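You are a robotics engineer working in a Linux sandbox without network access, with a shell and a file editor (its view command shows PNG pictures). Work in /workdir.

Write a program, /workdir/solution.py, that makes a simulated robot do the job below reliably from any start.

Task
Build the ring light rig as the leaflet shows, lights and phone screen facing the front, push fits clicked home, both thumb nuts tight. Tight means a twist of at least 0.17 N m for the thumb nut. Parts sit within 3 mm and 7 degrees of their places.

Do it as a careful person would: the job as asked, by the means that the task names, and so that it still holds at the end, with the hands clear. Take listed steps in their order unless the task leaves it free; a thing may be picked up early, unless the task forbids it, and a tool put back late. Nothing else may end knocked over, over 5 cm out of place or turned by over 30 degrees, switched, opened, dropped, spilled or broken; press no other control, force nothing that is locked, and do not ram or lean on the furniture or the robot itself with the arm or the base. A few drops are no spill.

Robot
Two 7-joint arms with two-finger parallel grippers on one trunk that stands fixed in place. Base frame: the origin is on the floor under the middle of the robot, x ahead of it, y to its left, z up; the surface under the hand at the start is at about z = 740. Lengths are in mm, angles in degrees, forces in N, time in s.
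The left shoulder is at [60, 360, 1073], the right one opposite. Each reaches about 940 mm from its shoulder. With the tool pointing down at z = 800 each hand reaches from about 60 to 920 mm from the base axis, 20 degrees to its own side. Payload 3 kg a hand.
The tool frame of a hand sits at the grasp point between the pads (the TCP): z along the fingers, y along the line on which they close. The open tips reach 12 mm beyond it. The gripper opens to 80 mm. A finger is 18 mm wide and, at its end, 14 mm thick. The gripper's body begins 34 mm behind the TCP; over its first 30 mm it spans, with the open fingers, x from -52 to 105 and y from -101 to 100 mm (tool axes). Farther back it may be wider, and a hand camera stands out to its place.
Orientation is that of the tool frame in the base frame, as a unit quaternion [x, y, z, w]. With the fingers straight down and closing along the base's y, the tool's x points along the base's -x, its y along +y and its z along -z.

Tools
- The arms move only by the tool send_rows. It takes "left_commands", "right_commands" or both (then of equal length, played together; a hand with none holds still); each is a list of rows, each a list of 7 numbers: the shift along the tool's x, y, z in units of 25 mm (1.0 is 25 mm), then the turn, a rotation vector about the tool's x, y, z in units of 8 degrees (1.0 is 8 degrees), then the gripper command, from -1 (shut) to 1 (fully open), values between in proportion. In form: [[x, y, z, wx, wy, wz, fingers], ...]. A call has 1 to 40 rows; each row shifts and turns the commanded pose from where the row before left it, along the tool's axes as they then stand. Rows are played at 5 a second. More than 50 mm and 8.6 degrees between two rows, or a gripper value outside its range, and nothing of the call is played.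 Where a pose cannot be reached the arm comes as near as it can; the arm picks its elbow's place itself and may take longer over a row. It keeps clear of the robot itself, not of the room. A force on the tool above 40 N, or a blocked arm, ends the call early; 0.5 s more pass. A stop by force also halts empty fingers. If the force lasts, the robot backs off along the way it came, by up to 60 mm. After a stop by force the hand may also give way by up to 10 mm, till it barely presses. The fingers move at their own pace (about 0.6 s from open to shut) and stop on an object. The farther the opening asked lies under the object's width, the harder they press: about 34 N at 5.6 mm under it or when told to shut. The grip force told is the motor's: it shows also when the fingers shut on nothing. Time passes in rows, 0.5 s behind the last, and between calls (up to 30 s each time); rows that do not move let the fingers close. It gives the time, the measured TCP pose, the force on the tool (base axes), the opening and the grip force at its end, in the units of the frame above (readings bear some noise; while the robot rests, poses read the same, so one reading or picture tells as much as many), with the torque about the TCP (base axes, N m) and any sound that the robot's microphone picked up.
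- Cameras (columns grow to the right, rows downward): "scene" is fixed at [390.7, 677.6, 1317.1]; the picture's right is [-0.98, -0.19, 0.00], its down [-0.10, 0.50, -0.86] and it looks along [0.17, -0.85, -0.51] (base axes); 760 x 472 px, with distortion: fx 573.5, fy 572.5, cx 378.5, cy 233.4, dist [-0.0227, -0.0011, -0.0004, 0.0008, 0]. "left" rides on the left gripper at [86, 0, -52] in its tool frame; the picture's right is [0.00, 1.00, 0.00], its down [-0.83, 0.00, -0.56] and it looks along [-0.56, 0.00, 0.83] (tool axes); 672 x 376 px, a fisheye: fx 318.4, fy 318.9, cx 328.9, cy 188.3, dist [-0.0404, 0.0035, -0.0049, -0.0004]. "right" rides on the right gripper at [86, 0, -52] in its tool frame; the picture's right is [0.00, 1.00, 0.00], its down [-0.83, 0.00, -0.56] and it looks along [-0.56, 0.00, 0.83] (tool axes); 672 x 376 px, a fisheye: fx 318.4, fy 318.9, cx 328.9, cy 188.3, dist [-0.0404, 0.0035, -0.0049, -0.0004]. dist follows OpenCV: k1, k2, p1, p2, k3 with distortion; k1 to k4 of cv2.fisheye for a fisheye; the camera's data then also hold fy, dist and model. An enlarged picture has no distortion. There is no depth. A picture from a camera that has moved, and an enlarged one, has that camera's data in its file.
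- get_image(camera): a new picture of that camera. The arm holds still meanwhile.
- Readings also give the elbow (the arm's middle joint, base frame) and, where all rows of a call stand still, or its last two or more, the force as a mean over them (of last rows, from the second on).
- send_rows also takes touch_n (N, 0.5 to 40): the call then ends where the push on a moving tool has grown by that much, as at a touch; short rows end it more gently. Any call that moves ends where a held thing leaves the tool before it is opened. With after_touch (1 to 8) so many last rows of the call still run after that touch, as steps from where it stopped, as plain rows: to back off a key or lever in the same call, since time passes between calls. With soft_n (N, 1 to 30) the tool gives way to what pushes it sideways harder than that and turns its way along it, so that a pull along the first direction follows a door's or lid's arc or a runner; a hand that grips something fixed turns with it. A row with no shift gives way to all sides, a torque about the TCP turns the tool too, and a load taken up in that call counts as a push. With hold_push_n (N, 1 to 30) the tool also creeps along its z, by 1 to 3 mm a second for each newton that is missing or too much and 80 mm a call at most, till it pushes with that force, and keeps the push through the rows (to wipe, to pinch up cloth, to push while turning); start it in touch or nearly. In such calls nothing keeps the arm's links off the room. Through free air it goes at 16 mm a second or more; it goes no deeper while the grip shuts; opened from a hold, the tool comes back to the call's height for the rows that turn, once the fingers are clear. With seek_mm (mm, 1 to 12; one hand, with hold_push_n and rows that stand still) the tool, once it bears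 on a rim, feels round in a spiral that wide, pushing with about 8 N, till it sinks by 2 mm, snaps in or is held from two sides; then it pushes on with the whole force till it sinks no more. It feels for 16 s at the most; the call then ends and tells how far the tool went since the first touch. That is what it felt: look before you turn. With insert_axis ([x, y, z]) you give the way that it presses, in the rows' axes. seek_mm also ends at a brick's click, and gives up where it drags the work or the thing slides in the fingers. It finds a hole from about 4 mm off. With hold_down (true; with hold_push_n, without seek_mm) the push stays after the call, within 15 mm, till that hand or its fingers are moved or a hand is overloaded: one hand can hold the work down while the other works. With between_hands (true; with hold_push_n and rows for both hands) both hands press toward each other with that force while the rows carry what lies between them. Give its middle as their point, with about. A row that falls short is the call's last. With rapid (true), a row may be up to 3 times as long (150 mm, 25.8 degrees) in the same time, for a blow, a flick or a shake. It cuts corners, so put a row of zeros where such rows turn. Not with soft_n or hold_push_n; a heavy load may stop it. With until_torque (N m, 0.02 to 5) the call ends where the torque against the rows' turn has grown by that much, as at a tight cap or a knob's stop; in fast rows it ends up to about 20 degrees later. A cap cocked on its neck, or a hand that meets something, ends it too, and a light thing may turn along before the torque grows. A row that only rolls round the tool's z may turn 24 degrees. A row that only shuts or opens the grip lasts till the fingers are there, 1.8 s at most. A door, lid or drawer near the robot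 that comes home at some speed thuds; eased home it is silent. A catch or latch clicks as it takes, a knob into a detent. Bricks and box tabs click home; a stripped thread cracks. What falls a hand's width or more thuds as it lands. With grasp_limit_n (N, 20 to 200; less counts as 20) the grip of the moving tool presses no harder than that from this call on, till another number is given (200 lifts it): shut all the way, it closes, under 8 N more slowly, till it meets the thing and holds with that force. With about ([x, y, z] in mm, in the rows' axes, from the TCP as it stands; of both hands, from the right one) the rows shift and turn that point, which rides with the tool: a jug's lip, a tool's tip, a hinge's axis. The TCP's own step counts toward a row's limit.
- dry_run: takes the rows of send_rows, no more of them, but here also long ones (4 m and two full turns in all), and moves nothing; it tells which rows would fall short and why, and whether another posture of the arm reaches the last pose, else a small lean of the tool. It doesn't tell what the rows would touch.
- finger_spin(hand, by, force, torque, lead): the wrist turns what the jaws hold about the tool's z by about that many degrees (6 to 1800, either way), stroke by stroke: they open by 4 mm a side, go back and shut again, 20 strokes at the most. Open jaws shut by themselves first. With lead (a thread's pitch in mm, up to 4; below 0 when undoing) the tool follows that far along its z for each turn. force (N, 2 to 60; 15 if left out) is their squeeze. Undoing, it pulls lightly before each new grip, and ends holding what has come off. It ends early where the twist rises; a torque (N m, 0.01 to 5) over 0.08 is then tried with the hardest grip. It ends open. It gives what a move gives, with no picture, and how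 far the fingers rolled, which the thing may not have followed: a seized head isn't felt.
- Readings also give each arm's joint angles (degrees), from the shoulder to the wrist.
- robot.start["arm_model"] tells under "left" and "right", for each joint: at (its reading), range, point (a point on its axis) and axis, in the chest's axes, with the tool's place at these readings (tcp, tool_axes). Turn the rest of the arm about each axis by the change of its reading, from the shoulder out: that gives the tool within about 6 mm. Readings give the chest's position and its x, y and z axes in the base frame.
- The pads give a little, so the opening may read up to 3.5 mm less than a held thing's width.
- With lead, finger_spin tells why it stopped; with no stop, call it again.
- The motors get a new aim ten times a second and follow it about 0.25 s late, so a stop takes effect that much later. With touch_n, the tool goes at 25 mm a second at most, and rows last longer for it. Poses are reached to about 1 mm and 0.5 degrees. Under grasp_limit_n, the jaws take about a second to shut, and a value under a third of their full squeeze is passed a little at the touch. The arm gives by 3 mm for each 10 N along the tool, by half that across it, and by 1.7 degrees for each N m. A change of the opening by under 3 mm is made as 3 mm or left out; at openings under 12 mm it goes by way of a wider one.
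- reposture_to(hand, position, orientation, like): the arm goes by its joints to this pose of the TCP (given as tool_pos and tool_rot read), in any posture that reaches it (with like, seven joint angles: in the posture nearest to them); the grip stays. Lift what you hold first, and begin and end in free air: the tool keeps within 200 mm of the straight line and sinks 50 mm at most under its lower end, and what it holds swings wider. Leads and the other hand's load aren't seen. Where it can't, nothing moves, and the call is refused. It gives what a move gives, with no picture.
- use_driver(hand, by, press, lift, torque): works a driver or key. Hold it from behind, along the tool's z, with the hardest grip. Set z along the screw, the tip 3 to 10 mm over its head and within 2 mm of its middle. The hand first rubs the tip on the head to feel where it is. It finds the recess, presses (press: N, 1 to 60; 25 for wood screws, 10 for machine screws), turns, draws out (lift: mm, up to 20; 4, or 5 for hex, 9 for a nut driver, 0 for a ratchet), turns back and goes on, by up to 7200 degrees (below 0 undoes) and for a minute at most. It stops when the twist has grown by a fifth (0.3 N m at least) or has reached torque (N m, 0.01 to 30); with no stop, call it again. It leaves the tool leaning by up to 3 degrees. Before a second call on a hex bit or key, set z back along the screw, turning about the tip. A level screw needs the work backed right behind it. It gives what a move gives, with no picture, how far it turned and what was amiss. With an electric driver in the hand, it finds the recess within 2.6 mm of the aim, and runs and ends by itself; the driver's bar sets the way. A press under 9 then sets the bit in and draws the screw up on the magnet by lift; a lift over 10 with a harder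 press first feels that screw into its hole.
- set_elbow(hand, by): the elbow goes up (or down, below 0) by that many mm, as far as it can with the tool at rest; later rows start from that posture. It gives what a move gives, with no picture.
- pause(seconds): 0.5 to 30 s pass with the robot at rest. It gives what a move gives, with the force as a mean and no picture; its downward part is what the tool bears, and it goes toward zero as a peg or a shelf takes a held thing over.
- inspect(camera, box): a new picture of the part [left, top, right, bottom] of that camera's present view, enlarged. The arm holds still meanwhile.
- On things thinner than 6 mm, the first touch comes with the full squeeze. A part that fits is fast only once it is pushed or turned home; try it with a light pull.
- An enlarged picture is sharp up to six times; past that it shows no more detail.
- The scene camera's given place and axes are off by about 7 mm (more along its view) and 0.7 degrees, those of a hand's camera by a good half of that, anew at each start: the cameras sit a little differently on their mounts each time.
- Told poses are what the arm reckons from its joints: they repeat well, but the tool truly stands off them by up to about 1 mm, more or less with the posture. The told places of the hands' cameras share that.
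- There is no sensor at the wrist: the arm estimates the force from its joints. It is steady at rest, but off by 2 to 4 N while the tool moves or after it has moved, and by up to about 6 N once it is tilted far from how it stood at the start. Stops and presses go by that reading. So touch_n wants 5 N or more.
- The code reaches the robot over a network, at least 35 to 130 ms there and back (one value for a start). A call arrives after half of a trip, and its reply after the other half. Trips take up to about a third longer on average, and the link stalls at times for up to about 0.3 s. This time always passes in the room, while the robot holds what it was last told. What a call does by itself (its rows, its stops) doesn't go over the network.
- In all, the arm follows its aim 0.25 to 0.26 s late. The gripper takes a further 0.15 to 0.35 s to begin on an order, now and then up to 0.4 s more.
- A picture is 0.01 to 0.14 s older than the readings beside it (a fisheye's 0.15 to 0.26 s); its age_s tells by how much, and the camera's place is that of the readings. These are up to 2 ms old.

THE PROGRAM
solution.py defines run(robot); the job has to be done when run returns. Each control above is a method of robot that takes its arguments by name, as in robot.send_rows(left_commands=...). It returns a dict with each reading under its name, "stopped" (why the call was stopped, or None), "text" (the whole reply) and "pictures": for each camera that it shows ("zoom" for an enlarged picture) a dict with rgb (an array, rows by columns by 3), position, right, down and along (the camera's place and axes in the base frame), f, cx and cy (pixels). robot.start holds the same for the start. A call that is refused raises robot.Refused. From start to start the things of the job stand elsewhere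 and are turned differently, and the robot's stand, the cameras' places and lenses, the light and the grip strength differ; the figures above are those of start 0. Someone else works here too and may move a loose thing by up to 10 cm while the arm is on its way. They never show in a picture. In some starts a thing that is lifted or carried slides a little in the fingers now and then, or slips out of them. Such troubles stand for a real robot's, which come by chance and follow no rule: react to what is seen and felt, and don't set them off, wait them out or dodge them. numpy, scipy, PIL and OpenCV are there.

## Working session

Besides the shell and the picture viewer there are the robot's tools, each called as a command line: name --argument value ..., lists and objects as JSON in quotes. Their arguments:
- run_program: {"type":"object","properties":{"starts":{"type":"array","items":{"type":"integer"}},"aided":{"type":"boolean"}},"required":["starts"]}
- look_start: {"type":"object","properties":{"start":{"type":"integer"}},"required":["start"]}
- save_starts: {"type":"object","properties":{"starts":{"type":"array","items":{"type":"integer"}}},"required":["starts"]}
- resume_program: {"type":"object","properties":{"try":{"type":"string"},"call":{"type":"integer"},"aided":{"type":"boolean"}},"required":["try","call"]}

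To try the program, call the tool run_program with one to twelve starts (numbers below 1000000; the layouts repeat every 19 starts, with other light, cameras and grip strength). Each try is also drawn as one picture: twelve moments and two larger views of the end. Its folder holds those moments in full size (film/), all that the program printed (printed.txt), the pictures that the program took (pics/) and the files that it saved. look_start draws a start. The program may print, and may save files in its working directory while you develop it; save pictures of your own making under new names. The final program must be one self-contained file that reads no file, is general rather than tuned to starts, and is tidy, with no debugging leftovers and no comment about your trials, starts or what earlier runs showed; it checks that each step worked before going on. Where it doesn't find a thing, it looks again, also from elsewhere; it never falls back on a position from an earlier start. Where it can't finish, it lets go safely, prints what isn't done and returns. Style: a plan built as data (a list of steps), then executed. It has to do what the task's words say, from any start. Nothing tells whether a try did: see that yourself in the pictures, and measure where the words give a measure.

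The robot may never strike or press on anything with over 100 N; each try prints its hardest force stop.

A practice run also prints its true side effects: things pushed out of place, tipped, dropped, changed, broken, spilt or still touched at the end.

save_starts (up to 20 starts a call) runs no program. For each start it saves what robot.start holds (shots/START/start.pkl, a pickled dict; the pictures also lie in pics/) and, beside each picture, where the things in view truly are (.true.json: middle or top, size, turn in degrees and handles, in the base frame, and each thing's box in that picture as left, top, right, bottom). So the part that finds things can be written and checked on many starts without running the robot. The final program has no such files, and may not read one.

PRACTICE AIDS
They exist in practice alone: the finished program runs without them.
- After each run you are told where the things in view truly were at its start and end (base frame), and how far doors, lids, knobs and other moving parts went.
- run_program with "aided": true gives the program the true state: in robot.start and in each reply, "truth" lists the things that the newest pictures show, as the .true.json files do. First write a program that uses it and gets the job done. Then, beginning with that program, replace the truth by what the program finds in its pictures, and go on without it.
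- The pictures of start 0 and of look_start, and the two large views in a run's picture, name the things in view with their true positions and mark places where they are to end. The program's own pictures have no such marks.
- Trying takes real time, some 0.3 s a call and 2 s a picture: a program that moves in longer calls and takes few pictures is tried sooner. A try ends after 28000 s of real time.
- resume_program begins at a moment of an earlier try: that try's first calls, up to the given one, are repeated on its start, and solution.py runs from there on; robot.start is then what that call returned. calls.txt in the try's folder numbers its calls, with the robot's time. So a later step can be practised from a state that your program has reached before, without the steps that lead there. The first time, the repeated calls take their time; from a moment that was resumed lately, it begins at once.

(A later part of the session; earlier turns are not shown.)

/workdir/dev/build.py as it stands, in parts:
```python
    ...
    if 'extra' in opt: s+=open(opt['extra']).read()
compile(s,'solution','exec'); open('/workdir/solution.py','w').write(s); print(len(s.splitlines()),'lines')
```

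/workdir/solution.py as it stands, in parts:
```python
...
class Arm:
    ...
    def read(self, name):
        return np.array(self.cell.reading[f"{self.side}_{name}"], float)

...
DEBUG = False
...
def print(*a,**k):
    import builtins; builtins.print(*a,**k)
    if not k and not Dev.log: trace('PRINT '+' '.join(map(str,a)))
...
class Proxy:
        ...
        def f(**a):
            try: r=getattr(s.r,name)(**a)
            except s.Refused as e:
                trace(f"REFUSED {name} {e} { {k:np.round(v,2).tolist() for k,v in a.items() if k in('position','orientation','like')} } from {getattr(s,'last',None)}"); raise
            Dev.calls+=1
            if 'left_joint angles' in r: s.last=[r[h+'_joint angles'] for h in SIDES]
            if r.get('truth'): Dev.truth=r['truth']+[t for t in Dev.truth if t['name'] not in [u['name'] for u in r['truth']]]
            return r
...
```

```bash
cd /workdir; cat src/10_geometry.py; sed -n 1,141p src/30_views.py
```

```text
# ---------------------------------------------------------------------------------------------
# Geometry: poses are 4 x 4 matrices, lengths are in mm, angles in degrees
# ---------------------------------------------------------------------------------------------

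X, Y, Z = np.eye(3)


def unit(v):
    v = np.asarray(v, float)
    return v / np.maximum(np.linalg.norm(v, axis=-1, keepdims=True), 1e-12)


def pose(position=(0, 0, 0), rotation=np.eye(3)):
    T = np.eye(4)
    T[:3, :3], T[:3, 3] = rotation, position
    return T


def shift(x=0.0, y=0.0, z=0.0):
    return pose((x, y, z))


def turn(axis, degrees=1.0):
    return pose(rotation=cv2.Rodrigues(np.radians(degrees) * np.asarray(axis, float))[0])


inverse = np.linalg.inv


def apply(T, points):
    """Points moved by a pose, or by each of a stack of poses."""
    moved = np.asarray(points) @ np.swapaxes(T[..., :3, :3], -1, -2)
    return moved + (T[..., None, :3, 3] if np.ndim(points) > 1 else T[..., :3, 3])


def axes(z, y):
    """The rotation with this z axis whose y axis is nearest to y."""
    z = unit(z)
    y = unit(y - z * np.dot(y, z))
    return np.column_stack([np.cross(y, z), y, z])


def from_twist(v):
    """The pose of a shift (mm) and a rotation vector (degrees)."""
    return pose(v[:3], turn(v[3:])[:3, :3])


def rotation_vectors(R):
    """The rotation vectors (radians) of many rotations that fall short of a half turn."""
    skew = (R - R.transpose(0, 2, 1))[:, [2, 0, 1], [1, 2, 0]] / 2
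    return unit(skew) * np.arctan2(np.linalg.norm(skew, axis=1), (np.trace(R, axis1=1, axis2=2) - 1) / 2)[:, None]


def to_twist(T):
    return np.r_[T[:3, 3], Rotation.from_matrix(T[:3, :3]).as_rotvec(degrees=True)]


def apart(A, B):
    """The distance and the angle between two poses."""
    v = to_twist(inverse(A) @ B)
    return np.linalg.norm(v[:3]), np.linalg.norm(v[3:])


def angle_between(a, b):
    return np.degrees(np.arccos(np.clip(np.dot(unit(a), unit(b)), -1, 1)))


def align(a, b):
    """The least turn that takes direction a to direction b."""
    axis = np.cross(unit(a), unit(b))
    if np.linalg.norm(axis) < 1e-9:
        axis = np.cross(a, X if abs(unit(a)[0]) < 0.9 else Y)
    return turn(unit(axis), angle_between(a, b))


class Solid:
    """A convex body, lofted through rings that have equally many points."""

    def __init__(self, rings, colour, crease=35):
        rings = np.asarray(rings, float)
        levels, n = rings.shape[:2]
        self.points, self.colour = rings.reshape(-1, 3), colour
        index = lambda i, j: i * n + j % n
        self.faces = [[index(i, j), index(i, j + 1), index(i + 1, j + 1), index(i + 1, j)]
                      for i in range(levels - 1) for j in range(n)]
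        self.faces += [list(range(n)), list(range((levels - 1) * n, levels * n))]
        middle, planes = self.points.mean(0), []
        for face in self.faces:
            corners = self.points[face]
            normal = unit(np.cross(corners, np.roll(corners, -1, 0)).sum(0))
            normal *= np.sign(normal @ (corners.mean(0) - middle))
            planes.append(np.r_[normal, -(self.points @ normal).max()])
        self.planes = np.array(planes)
        cap = len(self.faces) - 2
        self.edges = [(index(i, j), index(i, j + 1), index(i - 1, j) if i else cap,
                       index(i, j) if i < levels - 1 else cap + 1) for i in range(levels) for j in range(n)]
        self.edges += [(index(i, j), index(i + 1, j), index(i, j - 1), index(i, j))
                       for i in range(levels - 1) for j in range(n)]
        self.crease = np.cos(np.radians(crease))


def outline(half_x, half_y, radius=0.0, steps=1):
    """A rectangle about the origin, its corners rounded."""
    points = []
    for k, (sx, sy) in enumerate([(1, 1), (-1, 1), (-1, -1), (1, -1)]):
        for a in np.radians(90 * k + np.linspace(0, 90, steps + 1)) if radius else [0]:
            points.append([sx * (half_x - radius) + radius * np.cos(a), sy * (half_y - radius) + radius * np.sin(a)])
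    return np.array(points)


def circle(radius, n=32):
    a = np.radians(360 / n * np.arange(n))
    return radius * np.column_stack([np.cos(a), np.sin(a)])


def level(points, z, x=0.0, y=0.0):
    return np.column_stack([points + (x, y), np.full(len(points), float(z))])


def box(xs, ys, zs, colour, bevel=0.0):
    x, y, half_x, half_y = np.mean(xs), np.mean(ys), np.ptp(xs) / 2, np.ptp(ys) / 2
    if not bevel:
        return Solid([level(outline(half_x, half_y), z, x, y) for z in zs], colour)
    rim, side = outline(half_x - bevel, half_y - bevel, 0.1), outline(half_x, half_y, bevel)
    rings = [(rim, zs[0]), (side, zs[0] + bevel), (side, zs[1] - bevel), (rim, zs[1])]
    return Solid([level(ring, z, x, y) for ring, z in rings], colour, crease=70)


def peg(half, zs, colour, x=0.0, y=0.0):
    rings = [(half, zs[0]), (half, zs[1] - 2), (half - 1.5, zs[1])]
    return Solid([level(outline(h, h), z, x, y) for h, z in rings], colour)


def lathe(profile, colour, x=0.0, y=0.0, n=32, crease=35):
    return Solid([level(circle(r, n), z, x, y) for r, z in profile], colour, crease)


def upright(points, y):
    """Points of the x-z plane at this y."""
    return np.column_stack([points[:, 0], np.full(len(points), float(y)), points[:, 1]])


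class Shape:
    """A rigid thing: convex solids, and marks (closed lines on its faces, with the face's normal)."""

    def __init__(self, solids, marks=(), step=2.0):
        self.solids = solids
        self.points = np.vstack([s.points for s in solids])
        self.low, self.high = self.points.min(0), self.points.max(0)
        self.middle = (self.low + self.high) / 2
        self.radius = np.linalg.norm(self.points - self.middle, axis=1).max()
        self.planes = np.vstack([s.planes for s in solids])
        self.first = np.cumsum([0] + [len(s.planes) for s in solids])[:-1]
        lines = [(s.points[i], s.points[j], s.planes[a, :3], s.planes[b, :3], s.planes[a, :3] @ s.planes[b, :3] < s.crease, k)
                 for k, s in enumerate(solids) for i, j, a, b in s.edges]
        lines += [(p, q, normal, normal, True, -1) for loop, normal in marks for p, q in zip(loop, np.roll(loop, -1, 0))]
        start, end, normal_a, normal_b, sharp, owner = (np.array(column) for column in zip(*lines))
        length = np.linalg.norm(end - start, axis=1)
        count = np.where(length < 0.15 * step, 0, np.ceil(length / step)).astype(int)
        line = np.repeat(np.arange(len(count)), count)
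        along = np.concatenate([(np.arange(c) + 0.5) / max(c, 1) for c in count])
        at = start[line] + along[:, None] * (end - start)[line]
        keep = owner[line] < 0
        keep[~keep] = self._exposed(at[~keep], normal_a[line][~keep], normal_b[line][~keep], owner[line][~keep])
        line = line[keep]
        self.edge, self.share = at[keep], length[line] / count[line] / step
        self.tangent, self.sharp = unit(end - start)[line], sharp[line]
        self.normal_a, self.normal_b = normal_a[line], normal_b[line]
        self.spacing = 1.5 * step
        self._cover(self.spacing)

    def _exposed(self, at, normal_a, normal_b, owner):
        """Edge points that do not lie on a joint between two solids of one colour."""
        colours = np.array([s.colour for s in self.solids])
        alike = colours[owner][:, None] == colours
        inward_a = unit(normal_a * np.sum(normal_a * normal_b, 1, keepdims=True) - normal_b)
        inward_b = unit(normal_b * np.sum(normal_a * normal_b, 1, keepdims=True) - normal_a)
        covered_a = self.depths(at + 0.05 * normal_a + 0.2 * inward_a) < 0
        covered_b = self.depths(at + 0.05 * normal_b + 0.2 * inward_b) < 0
        later = owner[:, None] < np.arange(len(colours))
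        return ~((covered_a | covered_b) & (alike | later)).any(1) & ~(covered_a.any(1) & covered_b.any(1))

    def _cover(self, step):
        """Spreads points evenly over the outer surface."""
        skin, normals, colours, count = [], [], [], 0.0
        for solid in self.solids:
            for face, plane in zip(solid.faces, solid.planes):
                a = solid.points[face].mean(0)
                for b, c in zip(solid.points[face], np.roll(solid.points[face], -1, 0)):
                    new = count + np.linalg.norm(np.cross(b - a, c - a)) / 2 / step ** 2
                    for k in range(int(count), int(new)):
                        u, v = k * 0.754877666 % 1, k * 0.569840291 % 1
                        u, v = (u, v) if u + v < 1 else (1 - u, 1 - v)
                        skin.append(a + u * (b - a) + v * (c - a))
                        normals.append(plane[:3])
                        colours.append(solid.colour)
                    count = new
        skin, normals = np.array(skin), np.array(normals)
        outer = self.distance(skin + 0.01 * normals) > 0
        self.skin, self.skin_normal, self.skin_colour = skin[outer], normals[outer], np.array(colours)[outer]

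    def depths(self, points):
        return np.maximum.reduceat(points @ self.planes[:, :3].T + self.planes[:, 3], self.first, axis=1)

    def distance(self, points):
        """A lower bound of the points' distance from the shape; negative inside."""
        return self.depths(points).min(1)

    def hides(self, points, eye):
        """Whether the shape stands between each point and the eye."""
        near = points @ self.planes[:, :3].T + self.planes[:, 3]
        slope = self.planes[:, :3] @ eye + self.planes[:, 3] - near
        slope[np.abs(slope) < 1e-9] = 1e-9
        cut = -near / slope
        enter = np.maximum.reduceat(np.where(slope < 0, cut, 0), self.first, axis=1)
        leave = np.minimum.reduceat(np.where(slope > 0, cut, 1), self.first, axis=1)
        return (np.maximum(enter, 0) < np.minimum(leave, 1)).any(1)


# ---------------------------------------------------------------------------------------------
# Pictures, and fitting shapes to their edges
# ---------------------------------------------------------------------------------------------

def in_sight(points, eye, balls, shapes):
    """Which points are hidden from the eye neither by the balls nor by the placed shapes."""
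    way, far = unit(points - eye), np.linalg.norm(points - eye, axis=1)
    centres, radii = balls[0] - eye, balls[1] + 2
    apart_from_eye = np.linalg.norm(centres, axis=1) > radii + 10
    centres, radii = centres[apart_from_eye], radii[apart_from_eye]
    along = way @ centres.T
    free = ~((np.sum(centres ** 2, 1) - along ** 2 < radii ** 2) & (along > 0) & (along < far[:, None])).any(1)
    for shape, T in shapes:
        near = free & (np.linalg.norm(np.cross(way, apply(T, shape.middle) - eye), axis=1) < shape.radius)
        if near.any():
            back = inverse(T)
            free[near] = ~shape.hides(apply(back, points[near] - 1.5 * way[near]), apply(back, eye))
    return free


class View:
    """One picture with its camera, and the balls that cover the robot as it stood."""

    def __init__(self, picture, side, correction, balls, wood=None):
        self.side, self.balls = side, balls
        self.camera = pose(picture["position"], axes(picture["along"], np.asarray(picture["down"], float))) @ correction
        self.focal = np.array([picture["f"], picture.get("fy", picture["f"])], float)
        self.centre = np.array([picture["cx"], picture["cy"]], float)
        self.fisheye = picture.get("model") == "fisheye"
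        self.lens = np.asarray(picture.get("dist", ()), float)
        self.image = cv2.GaussianBlur(np.ascontiguousarray(picture["rgb"], np.float32), (0, 0), 0.8)
        self.size = np.array(self.image.shape[1::-1])
        self.wood = table_colour(self) if wood is None else wood

    def moved(self, twist):
        other = copy.copy(self)
        other.camera = self.camera @ from_twist(twist)
        return other

    @property
    def eye(self):
        return self.camera[:3, 3]

    @cached_property
    def hues(self):
        return hue_map(self)

    def bend(self, angle):
        return angle * (1 + sum(k * angle ** (2 * i + 2) for i, k in enumerate(self.lens)))

    def pixels(self, local):
        """Where points given in the camera's frame fall."""
        if self.fisheye:
            off = np.maximum(np.linalg.norm(local[..., :2], axis=-1, keepdims=True), 1e-9)
            flat = local[..., :2] / off * self.bend(np.minimum(np.arctan2(off, local[..., 2:]), 1.45))
        else:
            flat = local[..., :2] / np.maximum(local[..., 2:], 1.0)
        return flat * self.focal + self.centre

    def project(self, points):
        return self.pixels(apply(inverse(self.camera), points))

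    def rays(self, pixels):
        flat = (np.asarray(pixels, float) - self.centre) / self.focal
        off = np.maximum(np.linalg.norm(flat, axis=-1, keepdims=True), 1e-9)
        grid = np.linspace(0, 1.3, 200)
        angle = np.interp(off, self.bend(grid), grid) if self.fisheye else np.arctan(off)
        return np.concatenate([flat / off * np.sin(angle), np.cos(angle)], axis=-1) @ self.camera[:3, :3].T

    def on_level(self, pixels, z):
        """Where the rays through these pixels meet a level plane."""
        rays = self.rays(pixels)
        return self.eye + rays * (z - self.eye[2]) / np.minimum(rays[..., 2:], -0.02)

    def lookup(self, layer, pixels):
        column, row = np.moveaxis(np.clip(pixels + 0.5, 0, self.size - 1).astype(int), -1, 0)
        return layer[row, column]

    def covers(self, pixels, margin=3):
        inside = np.all((pixels >= margin) & (pixels <= self.size - 1 - margin), axis=-1)
        if self.fisheye:
            inside &= np.linalg.norm((pixels - self.centre) / self.focal, axis=-1) < 1.0
        return inside

    def visible_edges(self, shape, T, others=()):
        """The indices of the shape's edge points that this picture should show."""
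        eye = apply(inverse(T), self.eye)
        way = unit(eye - shape.edge)
        front_a, front_b = np.sum(way * shape.normal_a, 1), np.sum(way * shape.normal_b, 1)
        shown = np.where(shape.sharp, np.maximum(front_a, front_b) > 0.12, False) | (front_a * front_b < 0)
        shown &= np.abs(np.sum(way * shape.tangent, 1)) < 0.97
        index = np.flatnonzero(shown)
        index = index[self.covers(self.project(apply(T, shape.edge[index])))]
        index = index[~shape.hides(shape.edge[index] + 0.15 * unit(shape.normal_a + shape.normal_b)[index], eye)]
        return index[in_sight(apply(T, shape.edge[index]), self.eye, self.balls, others)]


class Trace:
    """A shape's visible edge points in one view, with the picture's edges found across each of them."""

    def __init__(self, view, shape, T, index, reach):
        self.points, self.share = apply(T, shape.edge[index]), shape.share[index]
        tangent, pixels = shape.tangent[index] @ T[:3, :3].T, view.project(self.points)
        self.outward = unit(np.cross(self.points - view.eye, tangent))
        along = unit(view.project(self.points + 0.1 * tangent) - pixels)
        across = along @ np.array([[0, 1], [-1, 0]])
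        mm = 0.1 / np.sum((view.project(self.points + 0.1 * self.outward) - pixels) * across, 1)
        self.pixel = np.abs(mm)
        half = int(np.clip(reach / np.median(self.pixel), 4, 90)) + 2
        steps = np.arange(-half, half + 1)
        profile = 0
        for side in (-2, 0, 2) if np.median(self.pixel) < 0.5 else (-1, 0, 1):
            at = ((pixels + side * along)[:, None] + steps[:, None] * across[:, None]).astype(np.float32)
            profile += cv2.remap(view.image, at[..., 0], at[..., 1], cv2.INTER_LINEAR, borderMode=cv2.BORDER_REPLICATE) / 3
        slope = np.linalg.norm(profile[:, 2:] - profile[:, :-2], axis=2) / 2
        flanks = np.pad(slope, ((0, 0), (4, 4)), "edge")
        ridge = np.maximum(slope - 0.45 * (flanks[:, :-8] + flanks[:, 8:]), 0)[:, 1:-1]
        left, mid, right = slope[:, :-2], slope[:, 1:-1], slope[:, 2:]
        ridge[(mid < left) | (mid <= right)] = 0
        fraction = np.clip(0.5 * (left - right) / np.minimum(left - 2 * mid + right, -1e-6), -0.5, 0.5)
        best = np.argsort(-ridge, axis=1)[:, :4]
        height = np.take_along_axis(ridge, best, 1)
        self.offsets = (steps[2:-2][best] + np.take_along_axis(fraction, best, 1)) * mm[:, None]
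        self.strength = height ** 2 / (height ** 2 + 2.0 ** 2) * (0.6 + 0.4 * height / (height + 10))

    def slopes(self, frame):
        """How far each point moves across its edge under a small twist in this frame."""
        moment = np.radians(np.cross(self.points - frame[:3, 3], self.outward))
        return np.hstack([self.outward @ frame[:3, :3], moment @ frame[:3, :3]])

    def match(self, moved, width):
        """For each point, once moved so far, its gap to the picture's edges near it and how well these support it."""
        gaps = moved[:, None] - self.offsets
        weight = self.strength * np.exp(-0.5 * (gaps / np.maximum(width, 0.7 * self.pixel)[:, None]) ** 2)
        return (weight * gaps).sum(1) / np.maximum(weight.sum(1), 1e-9), weight.max(1)


Guess = namedtuple("Guess", "shape pose frame spread riders", defaults=[()])
Fit = namedtuple("Fit", "poses support mounts")
```

```bash
cd /workdir && cat src/40_kinematics.py; sed -n 268,292p src/60_planning.py; python3 dev/build.py final; awk 'length>120{print FILENAME": "FNR": "length}' solution.py | wc -l; python3 -m pyflakes solution.py; python3 -m pycodestyle --max-line-length=120 solution.py | wc -l
```

```text
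# ---------------------------------------------------------------------------------------------
# Arm kinematics, for many postures at once
# ---------------------------------------------------------------------------------------------

class Kinematics:
    """One arm, built from the robot's own description of it."""

    EASY = np.array([0, 10, 0, 110, 0, 55, -45.0])
    STIFFNESS = np.array([0.3, 0.1, 1.0, 0.1, 0.6, 0.1, 0.15])

    def __init__(self, start, side):
        model = start["arm_model"][side]
        chest = pose(start["chest position"], np.transpose(start["chest axes"]))
        self.at = np.array(model["at"], float)
        self.low, self.high = np.array(model["range"], float).T
        self.point = apply(chest, np.array(model["point"], float))
        self.axis = unit(np.array(model["axis"], float) @ chest[:3, :3].T)
        self.tool = chest @ pose(model["tcp"], axes(model["tool_axes"][2], np.array(model["tool_axes"][1], float)))
        self.cross = np.array([np.cross(a, np.eye(3)).T for a in self.axis])
        self.shoulder = self.point[1]
        p, a, tool = self.point, self.axis, self.tool[:3, 2]
        forearm = a[4] * np.sign(a[4] @ (p[4] - p[3]))
        rods = [(0, p[0] - 200 * Z, p[0], 85), (0, p[1] - 60 * a[1], p[1] + 60 * a[1], 70), (1, p[1], p[2], 66),
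                (2, p[3] - 55 * a[3], p[3] + 55 * a[3], 66), (3, p[4] - 385 * forearm, p[4] - 200 * forearm, 62),
                (4, p[5] - 75 * a[5], p[5] + 75 * a[5], 52), (5, p[5], p[6] - 107 * tool, 52),
                (5, p[6] - 140 * tool, p[6] - 70 * tool, 48)]
        rods += [(4, p[5] + 80 * side * a[5], p[5] + 25 * side * a[5] - 200 * forearm, 45) for side in (-1, 1)]
        strings = [chain(rod[1:]) for rod in rods]
        self.ball_centre, self.ball_radius = joined(*strings)
        self.ball_link = np.concatenate([[rod[0]] * len(radii) for rod, (_, radii) in zip(rods, strings)])

    def links(self, q):
        """How each of the seven links has moved since the described posture: shape (n, 7, 4, 4)."""
        angle = np.radians(np.atleast_2d(q) - self.at)[..., None, None]
        R = np.eye(3) + np.sin(angle) * self.cross + (1 - np.cos(angle)) * (self.cross @ self.cross)
        T = np.zeros(R.shape[:2] + (4, 4))
        T[..., :3, :3], T[..., 3, 3] = R, 1
        T[..., :3, 3] = self.point - (R @ self.point[..., None])[..., 0]
        for k in range(1, 7):
            T[:, k] = T[:, k - 1] @ T[:, k]
        return T

    def forward(self, q):
        return self.links(q)[:, 6] @ self.tool

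    def solve(self, goals, q, rounds=30, relax=0.25):
        """Damped least squares from the postures q toward the goals; gives postures and which of them arrived."""
        q = np.array(np.broadcast_to(q, (len(goals), 7)), float)
        low, high = self.low + 3, self.high - 3
        low[3] = 32
        for k in range(rounds):
            T = self.links(q)
            tool = T[:, 6] @ self.tool
            spin = rotation_vectors(goals[:, :3, :3] @ tool[:, :3, :3].transpose(0, 2, 1))
            error = np.hstack([(goals[:, :3, 3] - tool[:, :3, 3]) / 300, spin])
            size = np.linalg.norm(error, axis=1, keepdims=True)
            if k == rounds - 1:
                break
            axis = (T[..., :3, :3] @ self.axis[..., None])[..., 0]
            point = (T[..., :3, :3] @ self.point[..., None])[..., 0] + T[..., :3, 3]
            J = np.concatenate([np.cross(axis, tool[:, None, :3, 3] - point) / 300, axis], 2).transpose(0, 2, 1)
            room = np.minimum(q - low, high - q)
            pull = np.radians(self.EASY - q) * (self.STIFFNESS + np.clip(1 - room / 20, 0, 1)) * relax * (k < rounds - 6)
            error = error * np.minimum(1, 0.6 / np.maximum(size, 1e-9)) - (J @ pull[..., None])[..., 0]
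            free = np.ones_like(q)
            for _ in range(2):
                weighted = J * free[:, None]
                gram = weighted @ J.transpose(0, 2, 1) + (1e-4 + 0.02 * np.minimum(size, 1)[..., None]) * np.eye(6)
                step = np.degrees(pull + (weighted.transpose(0, 2, 1) @ np.linalg.solve(gram, error[..., None]))[..., 0])
                free = np.where((q + step < low) | (q + step > high), 0.02, free)
            q = np.clip(q + step, low, high)
        return q, size[:, 0] < 0.003

    def postures(self, goals):
        """For each goal the easiest posture that reaches it, and its strain (infinite if there is none)."""
        goals = np.asarray(goals)
        best, cost = np.tile(self.EASY, (len(goals), 1)), np.full(len(goals), np.inf)
        wrist = goals[:, :3, 3] - 207 * goals[:, :3, 2]
        near = np.flatnonzero(np.linalg.norm(wrist - self.shoulder, axis=1) < 810)
        seeds = [(0, 0, 40), (0, 0, -130), (40, -80, -45), (-40, 80, -45), (40, -80, -170), (-40, 80, 80)]
        for k, (third, fifth, last) in enumerate(seeds):
            todo = near if k < 2 else near[cost[near] > 2]
            if len(todo):
                q, reached = self.solve(goals[todo], np.array([0, 15, third, 105, fifth, 50, last], float))
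                strain = np.where(reached, self.strain(q), np.inf)
                better = strain < cost[todo]
                best[todo[better]], cost[todo[better]] = q[better], strain[better]
        return best, cost

    def strain(self, q):
        """Grows near the joints' limits, with the arm stretched out and with the elbow swung aside."""
        room = np.minimum(q - self.low, self.high - q)
        return (3 * np.sum(np.clip(1 - room / 25, 0, 1) ** 2, -1) + 3 * np.clip((58 - q[..., 3]) / 25, 0, 2) ** 2
                + (q[..., 2] / 80) ** 2 + (q[..., 4] / 130) ** 2)

    def balls(self, q):
        """Balls that cover the arm from its foot to its wrist, for each posture."""
        T = self.links(q)[:, self.ball_link]
        return (T[..., :3, :3] @ self.ball_centre[..., None])[..., 0] + T[..., :3, 3], self.ball_radius


def chain(*rods):
    """Centres and radii of balls strung along rods (one end, other end, radius)."""
    balls = [np.r_[centre, radius] for a, b, radius in rods
             for centre in np.linspace(a, b, 1 + int(np.ceil(np.linalg.norm(np.subtract(a, b)) / max(0.9 * radius, 6))))]
    return np.array(balls)[:, :3], np.array(balls)[:, 3]


FINGER = chain(*[((x, y, 10), (x, y, -8), 2) for x in (-7, 7) for y in (2, 11)],
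               ((0, 7, 5), (0, 8, -7), 7), ((0, 13, -16), (0, 17, -30), 10.5))
PALM = chain(*[((0, -83, z), (0, 83, z), 21) for z in (-55, -87)], *[((x, -95, -41), (x, 95, -41), 7) for x in (-13, 13)],
             *[((-42, y, -52), (-42, y, -68), 12) for y in (-7, 7)],
             ((0, 0, -125), (0, 0, -160), 47), ((0, -68, -128), (0, 68, -128), 33),
             ((30, 0, -95), (70, 0, -78), 12), ((91, 0, -63), (91, 0, -63), 23))
CAMERA = pose((86, 0, -52), axes((-0.561, 0, 0.828), -np.array([0.828, 0, 0.561])))


def hand_balls(tools, openings):
    """Balls that cover the hand, for each tool pose and opening."""
    tools = np.reshape(tools, (-1, 4, 4))
    finger = FINGER[0] + np.multiply.outer(np.broadcast_to(openings, len(tools)) / 2, Y)[:, None]
    local = np.concatenate([finger, finger * (1, -1, 1), np.broadcast_to(PALM[0], (len(tools), *PALM[0].shape))], 1)
    return apply(tools, local), np.r_[FINGER[1], FINGER[1], PALM[1]]


def joined(*balls):
    return np.concatenate([centres for centres, _ in balls], -2), np.concatenate([radii for _, radii in balls])


def clearance(centres, radii, obstacles, enough):
    """For each set of balls its distance from the nearest of the placed shapes, but no more than enough."""
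    least = np.full(len(centres), float(enough))
    if not len(centres):
        return least
    low, high = (centres - radii[:, None]).min(1) - enough, (centres + radii[:, None]).max(1) + enough
    for shape, T in obstacles:
        corners = apply(T, shape.points)
        sets = np.flatnonzero(np.all((low < corners.max(0)) & (high > corners.min(0)), 1))
        local = apply(inverse(T), centres[sets].reshape(-1, 3)).reshape(len(sets), len(radii), 3)
        outside = np.linalg.norm(np.maximum(np.maximum(shape.low - local, local - shape.high), 0), axis=2)
        row, ball = np.nonzero(outside - radii < enough)
        if len(row):
            distance = shape.distance(local[row, ball])
            distance = np.where(distance > 0, np.maximum(distance, outside[row, ball]), distance)
            np.minimum.at(least, sets[row], distance - radii[ball])
    return least


def ball_gap(centres, radii, other):
    """For each set of balls its distance from one other set."""
    low, high = (other[0] - other[1][:, None]).min(0), (other[0] + other[1][:, None]).max(0)
    outside = np.linalg.norm(np.maximum(np.maximum(low - centres, centres - high), 0), axis=2) - radii
    row, ball = np.nonzero(outside < 60)
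    least = np.full(len(centres), 60.0)
    for part in np.array_split(np.arange(len(row)), 1 + len(row) // 20000):
        gaps = (cdist(centres[row[part], ball[part]], other[0]) - other[1]).min(1) - radii[ball[part]]
        np.minimum.at(least, row[part], gaps)
    return least


    points = thing.kind.outer_points[::2]
    poses = poses[inside(cell.table, apply(poses, points), 15).all(1)]
    room = np.concatenate([cell.room(apply(part, points), np.zeros(len(points)), [thing], 40)
                           for part in np.array_split(poses, 1 + len(poses) // 1000)])
    cost = np.linalg.norm(poses[:, :2, 3] - wish, axis=1) / 100 + 3 * (1 - room / 40) ** 2
    return poses[room > 12][np.argsort(cost[room > 12])]


def vantages(eye, focus, elevations, distances, ahead=()):
    """The poses from which a free hand's camera faces the focus, its present one among them if it does. They keep
    clear of the other arm, also when that goes on to the tool poses ahead."""
    cell, worker = eye.cell, eye.other
    centres, radii = worker.balls(worker.model.solve(np.array([worker.tool, *ahead]), worker.joints, 10, relax=0.0)[0])
    busy = centres.reshape(-1, 3), np.tile(radii, len(centres))
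    tools = [eye.tool] * bool(angle_between(apply(inverse(eye.tool @ CAMERA), focus), Z) < 18)
    for azimuth, elevation, far in itertools.product(range(0, 360, 20), elevations, distances):
        outward = (turn(Z, azimuth) @ turn(Y, -elevation))[:3, 0]
        camera = pose(focus + far * outward, axes(-outward, Z))
        tools += [camera @ turn(Z, roll) @ inverse(CAMERA) for roll in (0, 50, -50, 100, -100, 180)]
    tools = np.array(tools)
    hand = hand_balls(tools, eye.width)
    tools = tools[np.min([cell.room(*hand, enough=40), above_table(*hand), before_robot(*hand), ball_gap(*hand, busy) - 20], 0) > 30]
    q, strain = eye.model.postures(tools)
    links = eye.model.balls(q)
    free = np.min([cell.room(*links, enough=40), above_table(*links), ball_gap(*links, busy) - 20], 0)
2424 lines
40
0
python3.13: No module named pyflakes
python3.13: No module named pycodestyle
```

```bash
cd /workdir && for f in src/*.py; do awk -v f=$f 'length>120 && $0 !~ /# dev$/ {print f":"FNR": "$0}' $f; done; cat > dev/lint.py <<'EOF'
import ast,re,collections
s=open('/workdir/solution.py').read(); t=ast.parse(s)
names=collections.Counter(n.id for n in ast.walk(t) if isinstance(n,ast.Name) and isinstance(n.ctx,ast.Load))
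attrs=collections.Counter(n.attr for n in ast.walk(t) if isinstance(n,ast.Attribute) and isinstance(n.ctx,ast.Load))
top=[]
for n in t.body:
    if isinstance(n,(ast.FunctionDef,ast.ClassDef)): top.append(n.name)
    if isinstance(n,ast.Assign): top+=[m.id for x in n.targets for m in ast.walk(x) if isinstance(m,ast.Name)]
    if isinstance(n,(ast.Import,ast.ImportFrom)): top+=[(a.asname or a.name) for a in n.names]
print('unused top',[n for n in top if not names[n]]); print('twice',[n for n,c in collections.Counter(top).items() if c>1])
import builtins
for c in ast.walk(t):
    if isinstance(c,ast.ClassDef):
        for m in c.body:
            if isinstance(m,ast.FunctionDef) and not attrs[m.name] and m.name[0]!='_': print('unused method',c.name,m.name)
    if isinstance(c,ast.Attribute) and isinstance(c.ctx,ast.Store) and not attrs[c.attr]: print('unused attr',c.attr)
    if isinstance(c,ast.FunctionDef):
        st={n.id for n in ast.walk(c) if isinstance(n,ast.Name) and isinstance(n.ctx,ast.Store)}; ld={n.id for n in ast.walk(c) if isinstance(n,ast.Name) and isinstance(n.ctx,ast.Load)}
        args={a.arg for f in ast.walk(c) if isinstance(f,(ast.FunctionDef,ast.Lambda)) for a in f.args.args+f.args.kwonlyargs+[x for x in (f.args.vararg,f.args.kwarg) if x]}
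        un=(st|args)-ld-{'_','self','step'}
        if un: print('unused in',c.name,un)
        und=ld-st-args-set(top)-set(dir(builtins))-{f.name for f in ast.walk(c) if isinstance(f,ast.FunctionDef)}
        if und: print('UNDEFINED in',c.name,und)
print('long',sum(len(l)>120 for l in s.splitlines()),'blank3',len(re.findall(r'\n\n\n\n',s)),'dev',re.findall(r'trace\w*\(|Dev|DEBUG|# dev|open\(|pickle',s), 'end',repr(s[-12:]))
EOF
python3 dev/lint.py
```

```text
src/10_geometry.py:154:         lines = [(s.points[i], s.points[j], s.planes[a, :3], s.planes[b, :3], s.planes[a, :3] @ s.planes[b, :3] < s.crease, k)
src/10_geometry.py:156:         lines += [(p, q, normal, normal, True, -1) for loop, normal in marks for p, q in zip(loop, np.roll(loop, -1, 0))]
src/20_parts.py:13:     def __init__(self, shape, turns=1, pinches=(), hull=None, rests=None, yaws=range(0, 360, 15), soft=False, light=True):
src/20_parts.py:104:         Pinch((-56, 0, 19), Y, 30), Pinch((-56, 0, 20), X, 30, 0.5), Pinch((-18, 0, 4), Y, 28, 2), Pinch((-14, 0, 3), Z, 6, 1), Pinch((-56, 0, 16), Z, 32, 1)])
src/20_parts.py:138:         pieces = [np.array([a * 53.2, a * 79.3, b * 79.3, b * 53.2]) + (0, 105.7) for a, b in zip(spokes, np.roll(spokes, 1, 0))]
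src/20_parts.py:147:         pinches += [Pinch(centre, across, width, abs(centre[0]) / 40 + centre[2] / 300) for across, width in [(outward, 26), (Y, 24)]]
src/20_parts.py:162:         Pinch((0, 0, 128), Y, 9), Pinch((0, 0, 120), X, 70, 0.5), Pinch((0, 0, 85), X, 70, 0.5), Pinch((0, 0, 14), Y, 9, 1),
src/20_parts.py:169:     return Kind(Shape([box((-50, 50), (-30, 30), (0, 12), "wood"), box((-44, 44), (-13, 13), (12, 30), "wood")], step=3), rests=[np.eye(4)])
src/30_views.py:114:             profile += cv2.remap(view.image, at[..., 0], at[..., 1], cv2.INTER_LINEAR, borderMode=cv2.BORDER_REPLICATE) / 3
src/30_views.py:146:     spread = np.concatenate([guess.spread for guess in guesses] + [np.repeat(shake, 3)] * len(views) + [np.repeat(mount, 3)] * 2)
src/30_views.py:170:                 support[columns[0] // 6] += np.array([borne, np.ones(len(borne))]) @ (trace.share / np.maximum(trace.pixel, 0.5))
src/30_views.py:172:     return Fit([moved(i, guess.pose) for i, guess in enumerate(guesses)], support[:, 0] / (support[:, 1] + 5), values[-2:])
src/35_finding.py:105:     return shift(x, y, pivot[2]) @ turn(Z, np.degrees(np.arctan2(R[1, 0] - R[0, 1], R[0, 0] + R[1, 1]))) @ pose(-pivot) @ before
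src/35_finding.py:140:             total += [np.bincount(row, weight, len(poses)) for weight in (area * self.ballot[some[sample], label], area)]
src/35_finding.py:191:                 best = self.votes((tried @ local[busy, None]).reshape(-1, 4, 4), 500)[0].reshape(len(busy), -1).argmax(1)
src/40_kinematics.py:63:             pull = np.radians(self.EASY - q) * (self.STIFFNESS + np.clip(1 - room / 20, 0, 1)) * relax * (k < rounds - 6)
src/40_kinematics.py:69:                 step = np.degrees(pull + (weighted.transpose(0, 2, 1) @ np.linalg.solve(gram, error[..., None]))[..., 0])
src/40_kinematics.py:105:              for centre in np.linspace(a, b, 1 + int(np.ceil(np.linalg.norm(np.subtract(a, b)) / max(0.9 * radius, 6))))]
src/40_kinematics.py:111: PALM = chain(*[((0, -83, z), (0, 83, z), 21) for z in (-55, -87)], *[((x, -95, -41), (x, 95, -41), 7) for x in (-13, 13)],
src/60_planning.py:17:     return np.minimum(least, np.min([cell.room(*balls, [arm.load], MARGIN + 5), above_table(*balls), before_robot(*hand),
src/60_planning.py:27:     return all(np.all(freedom(arm, a + np.outer(share[k::4], b - a)) >= needed[k::4]) for k in range(min(4, len(share))))
src/60_planning.py:150:         centres, radii = hand_balls(sweep_poses(found.place @ found.grasp, sweep)[k], np.minimum(found.width + sweep.spare, 80))
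src/60_planning.py:226:         if free[k] > 30 and total[k] < 30 and min(ball_gap(*links, whole)[0] for links, whole in zip(arms, wholes)) > 40:
src/60_planning.py:249:                 if len(tried) < 10 and hold.cost + wanted.cost[0] + HANDOVER < best.cost and not alike(hold.grasp, tried, 25):
src/60_planning.py:289:     tools = tools[np.min([cell.room(*hand, enough=40), above_table(*hand), before_robot(*hand), ball_gap(*hand, busy) - 20], 0) > 30]
src/60_planning.py:315:         seen = np.array([in_sight(points[::max(1, len(points) // 40)], camera, busy, shapes).mean() for camera in cameras])
src/60_planning.py:323:     found, first = vantages(eye, focus, (12, 28, 48), (220, 320, 450), ahead), unit((eye.other.tool @ CAMERA)[:3, 3] - focus)
src/65_looking.py:115:         look_closer(min(cell.arms, key=lambda arm: (bool(arm.load), abs(arm.model.shoulder[1] - thing.pose[1, 3]))), thing)
src/65_looking.py:187:     found = Search(thing.kind, [view], cell.shapes([thing]), cell.table).best([before, *turned_over], 5, (0.5, 0.05), 0.47)
src/65_looking.py:208:     return Guess(kind.shape, arm.tool @ squash @ inverse(arm.tool) @ T, arm.tool, np.array([spread, 0.6, spread, 1, spread, 1]))
src/65_looking.py:247:     guess, first = max([(guess, fit([guess, whole], views, loose, reach)) for guess in guesses], key=lambda pair: pair[1].support[0])
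src/65_looking.py:250:     alone = Guess(host.kind.shape, first.poses[1], first.poses[1] @ pose(host.kind.shape.middle), np.array([1, 1, 1, tilt, tilt, 1]))
src/65_looking.py:251:     result = fit([guess._replace(pose=first.poses[0]), alone], views, loose + [(shape, move @ T) for shape, T in whole.riders], 3)
src/65_looking.py:261:     starts = np.array([arm.tool @ shift(x, 0, z) @ turn(Y, a) for x in (-6, 6) for z in (-6, 6) for a in range(-60, 61, 20)])
src/70_skills.py:40:         found += [Route(starts.cost[k], arm, pick_out(starts, k)) for k in np.flatnonzero(np.isin(starts.number, ends.number))[:1]]
src/70_skills.py:50:         after = min(picks(arm, thing).cost.min(initial=20) for arm in cell.arms) + thing.pose[0, 3] / 100 if found else 0
src/70_skills.py:156:     for rest, yaw in itertools.product([rest for rest in thing.kind.rests if lowest(rest) < 1] + [hanging], range(0, 360, 45)):
src/70_skills.py:189:     """The cost of a step once all earlier parts are on the rig. It is infinite only if the part's place is out of reach."""
src/70_skills.py:247:         cost = (ahead / 150) ** 2 + (aside / 80) ** 2 + (aside / 190) ** 6 + (angle_between(base.pose[:3, 1], X) / 30) ** 2
src/70_skills.py:407:     tools = [turn(Z, yaw) @ pose((0, 0, (top + underside) / 2), axes(Y, up)) for yaw in range(-30, 31, 15) for up in (Z, -Z)]
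unused top ['run']
twice []
UNDEFINED in look_from {'trouble'}
unused in pick {'cost'}
UNDEFINED in pick {'trouble'}
unused in make_room {'limit'}
unused in hover_over {'cell'}
UNDEFINED in clear_hands {'trouble'}
UNDEFINED in attempt {'trouble'}
UNDEFINED in ask {'refusal'}
UNDEFINED in cost_at {'cell', 'wish'}
long 40 blank3 0 dev ['trace('] end 'is built.")\n'
```

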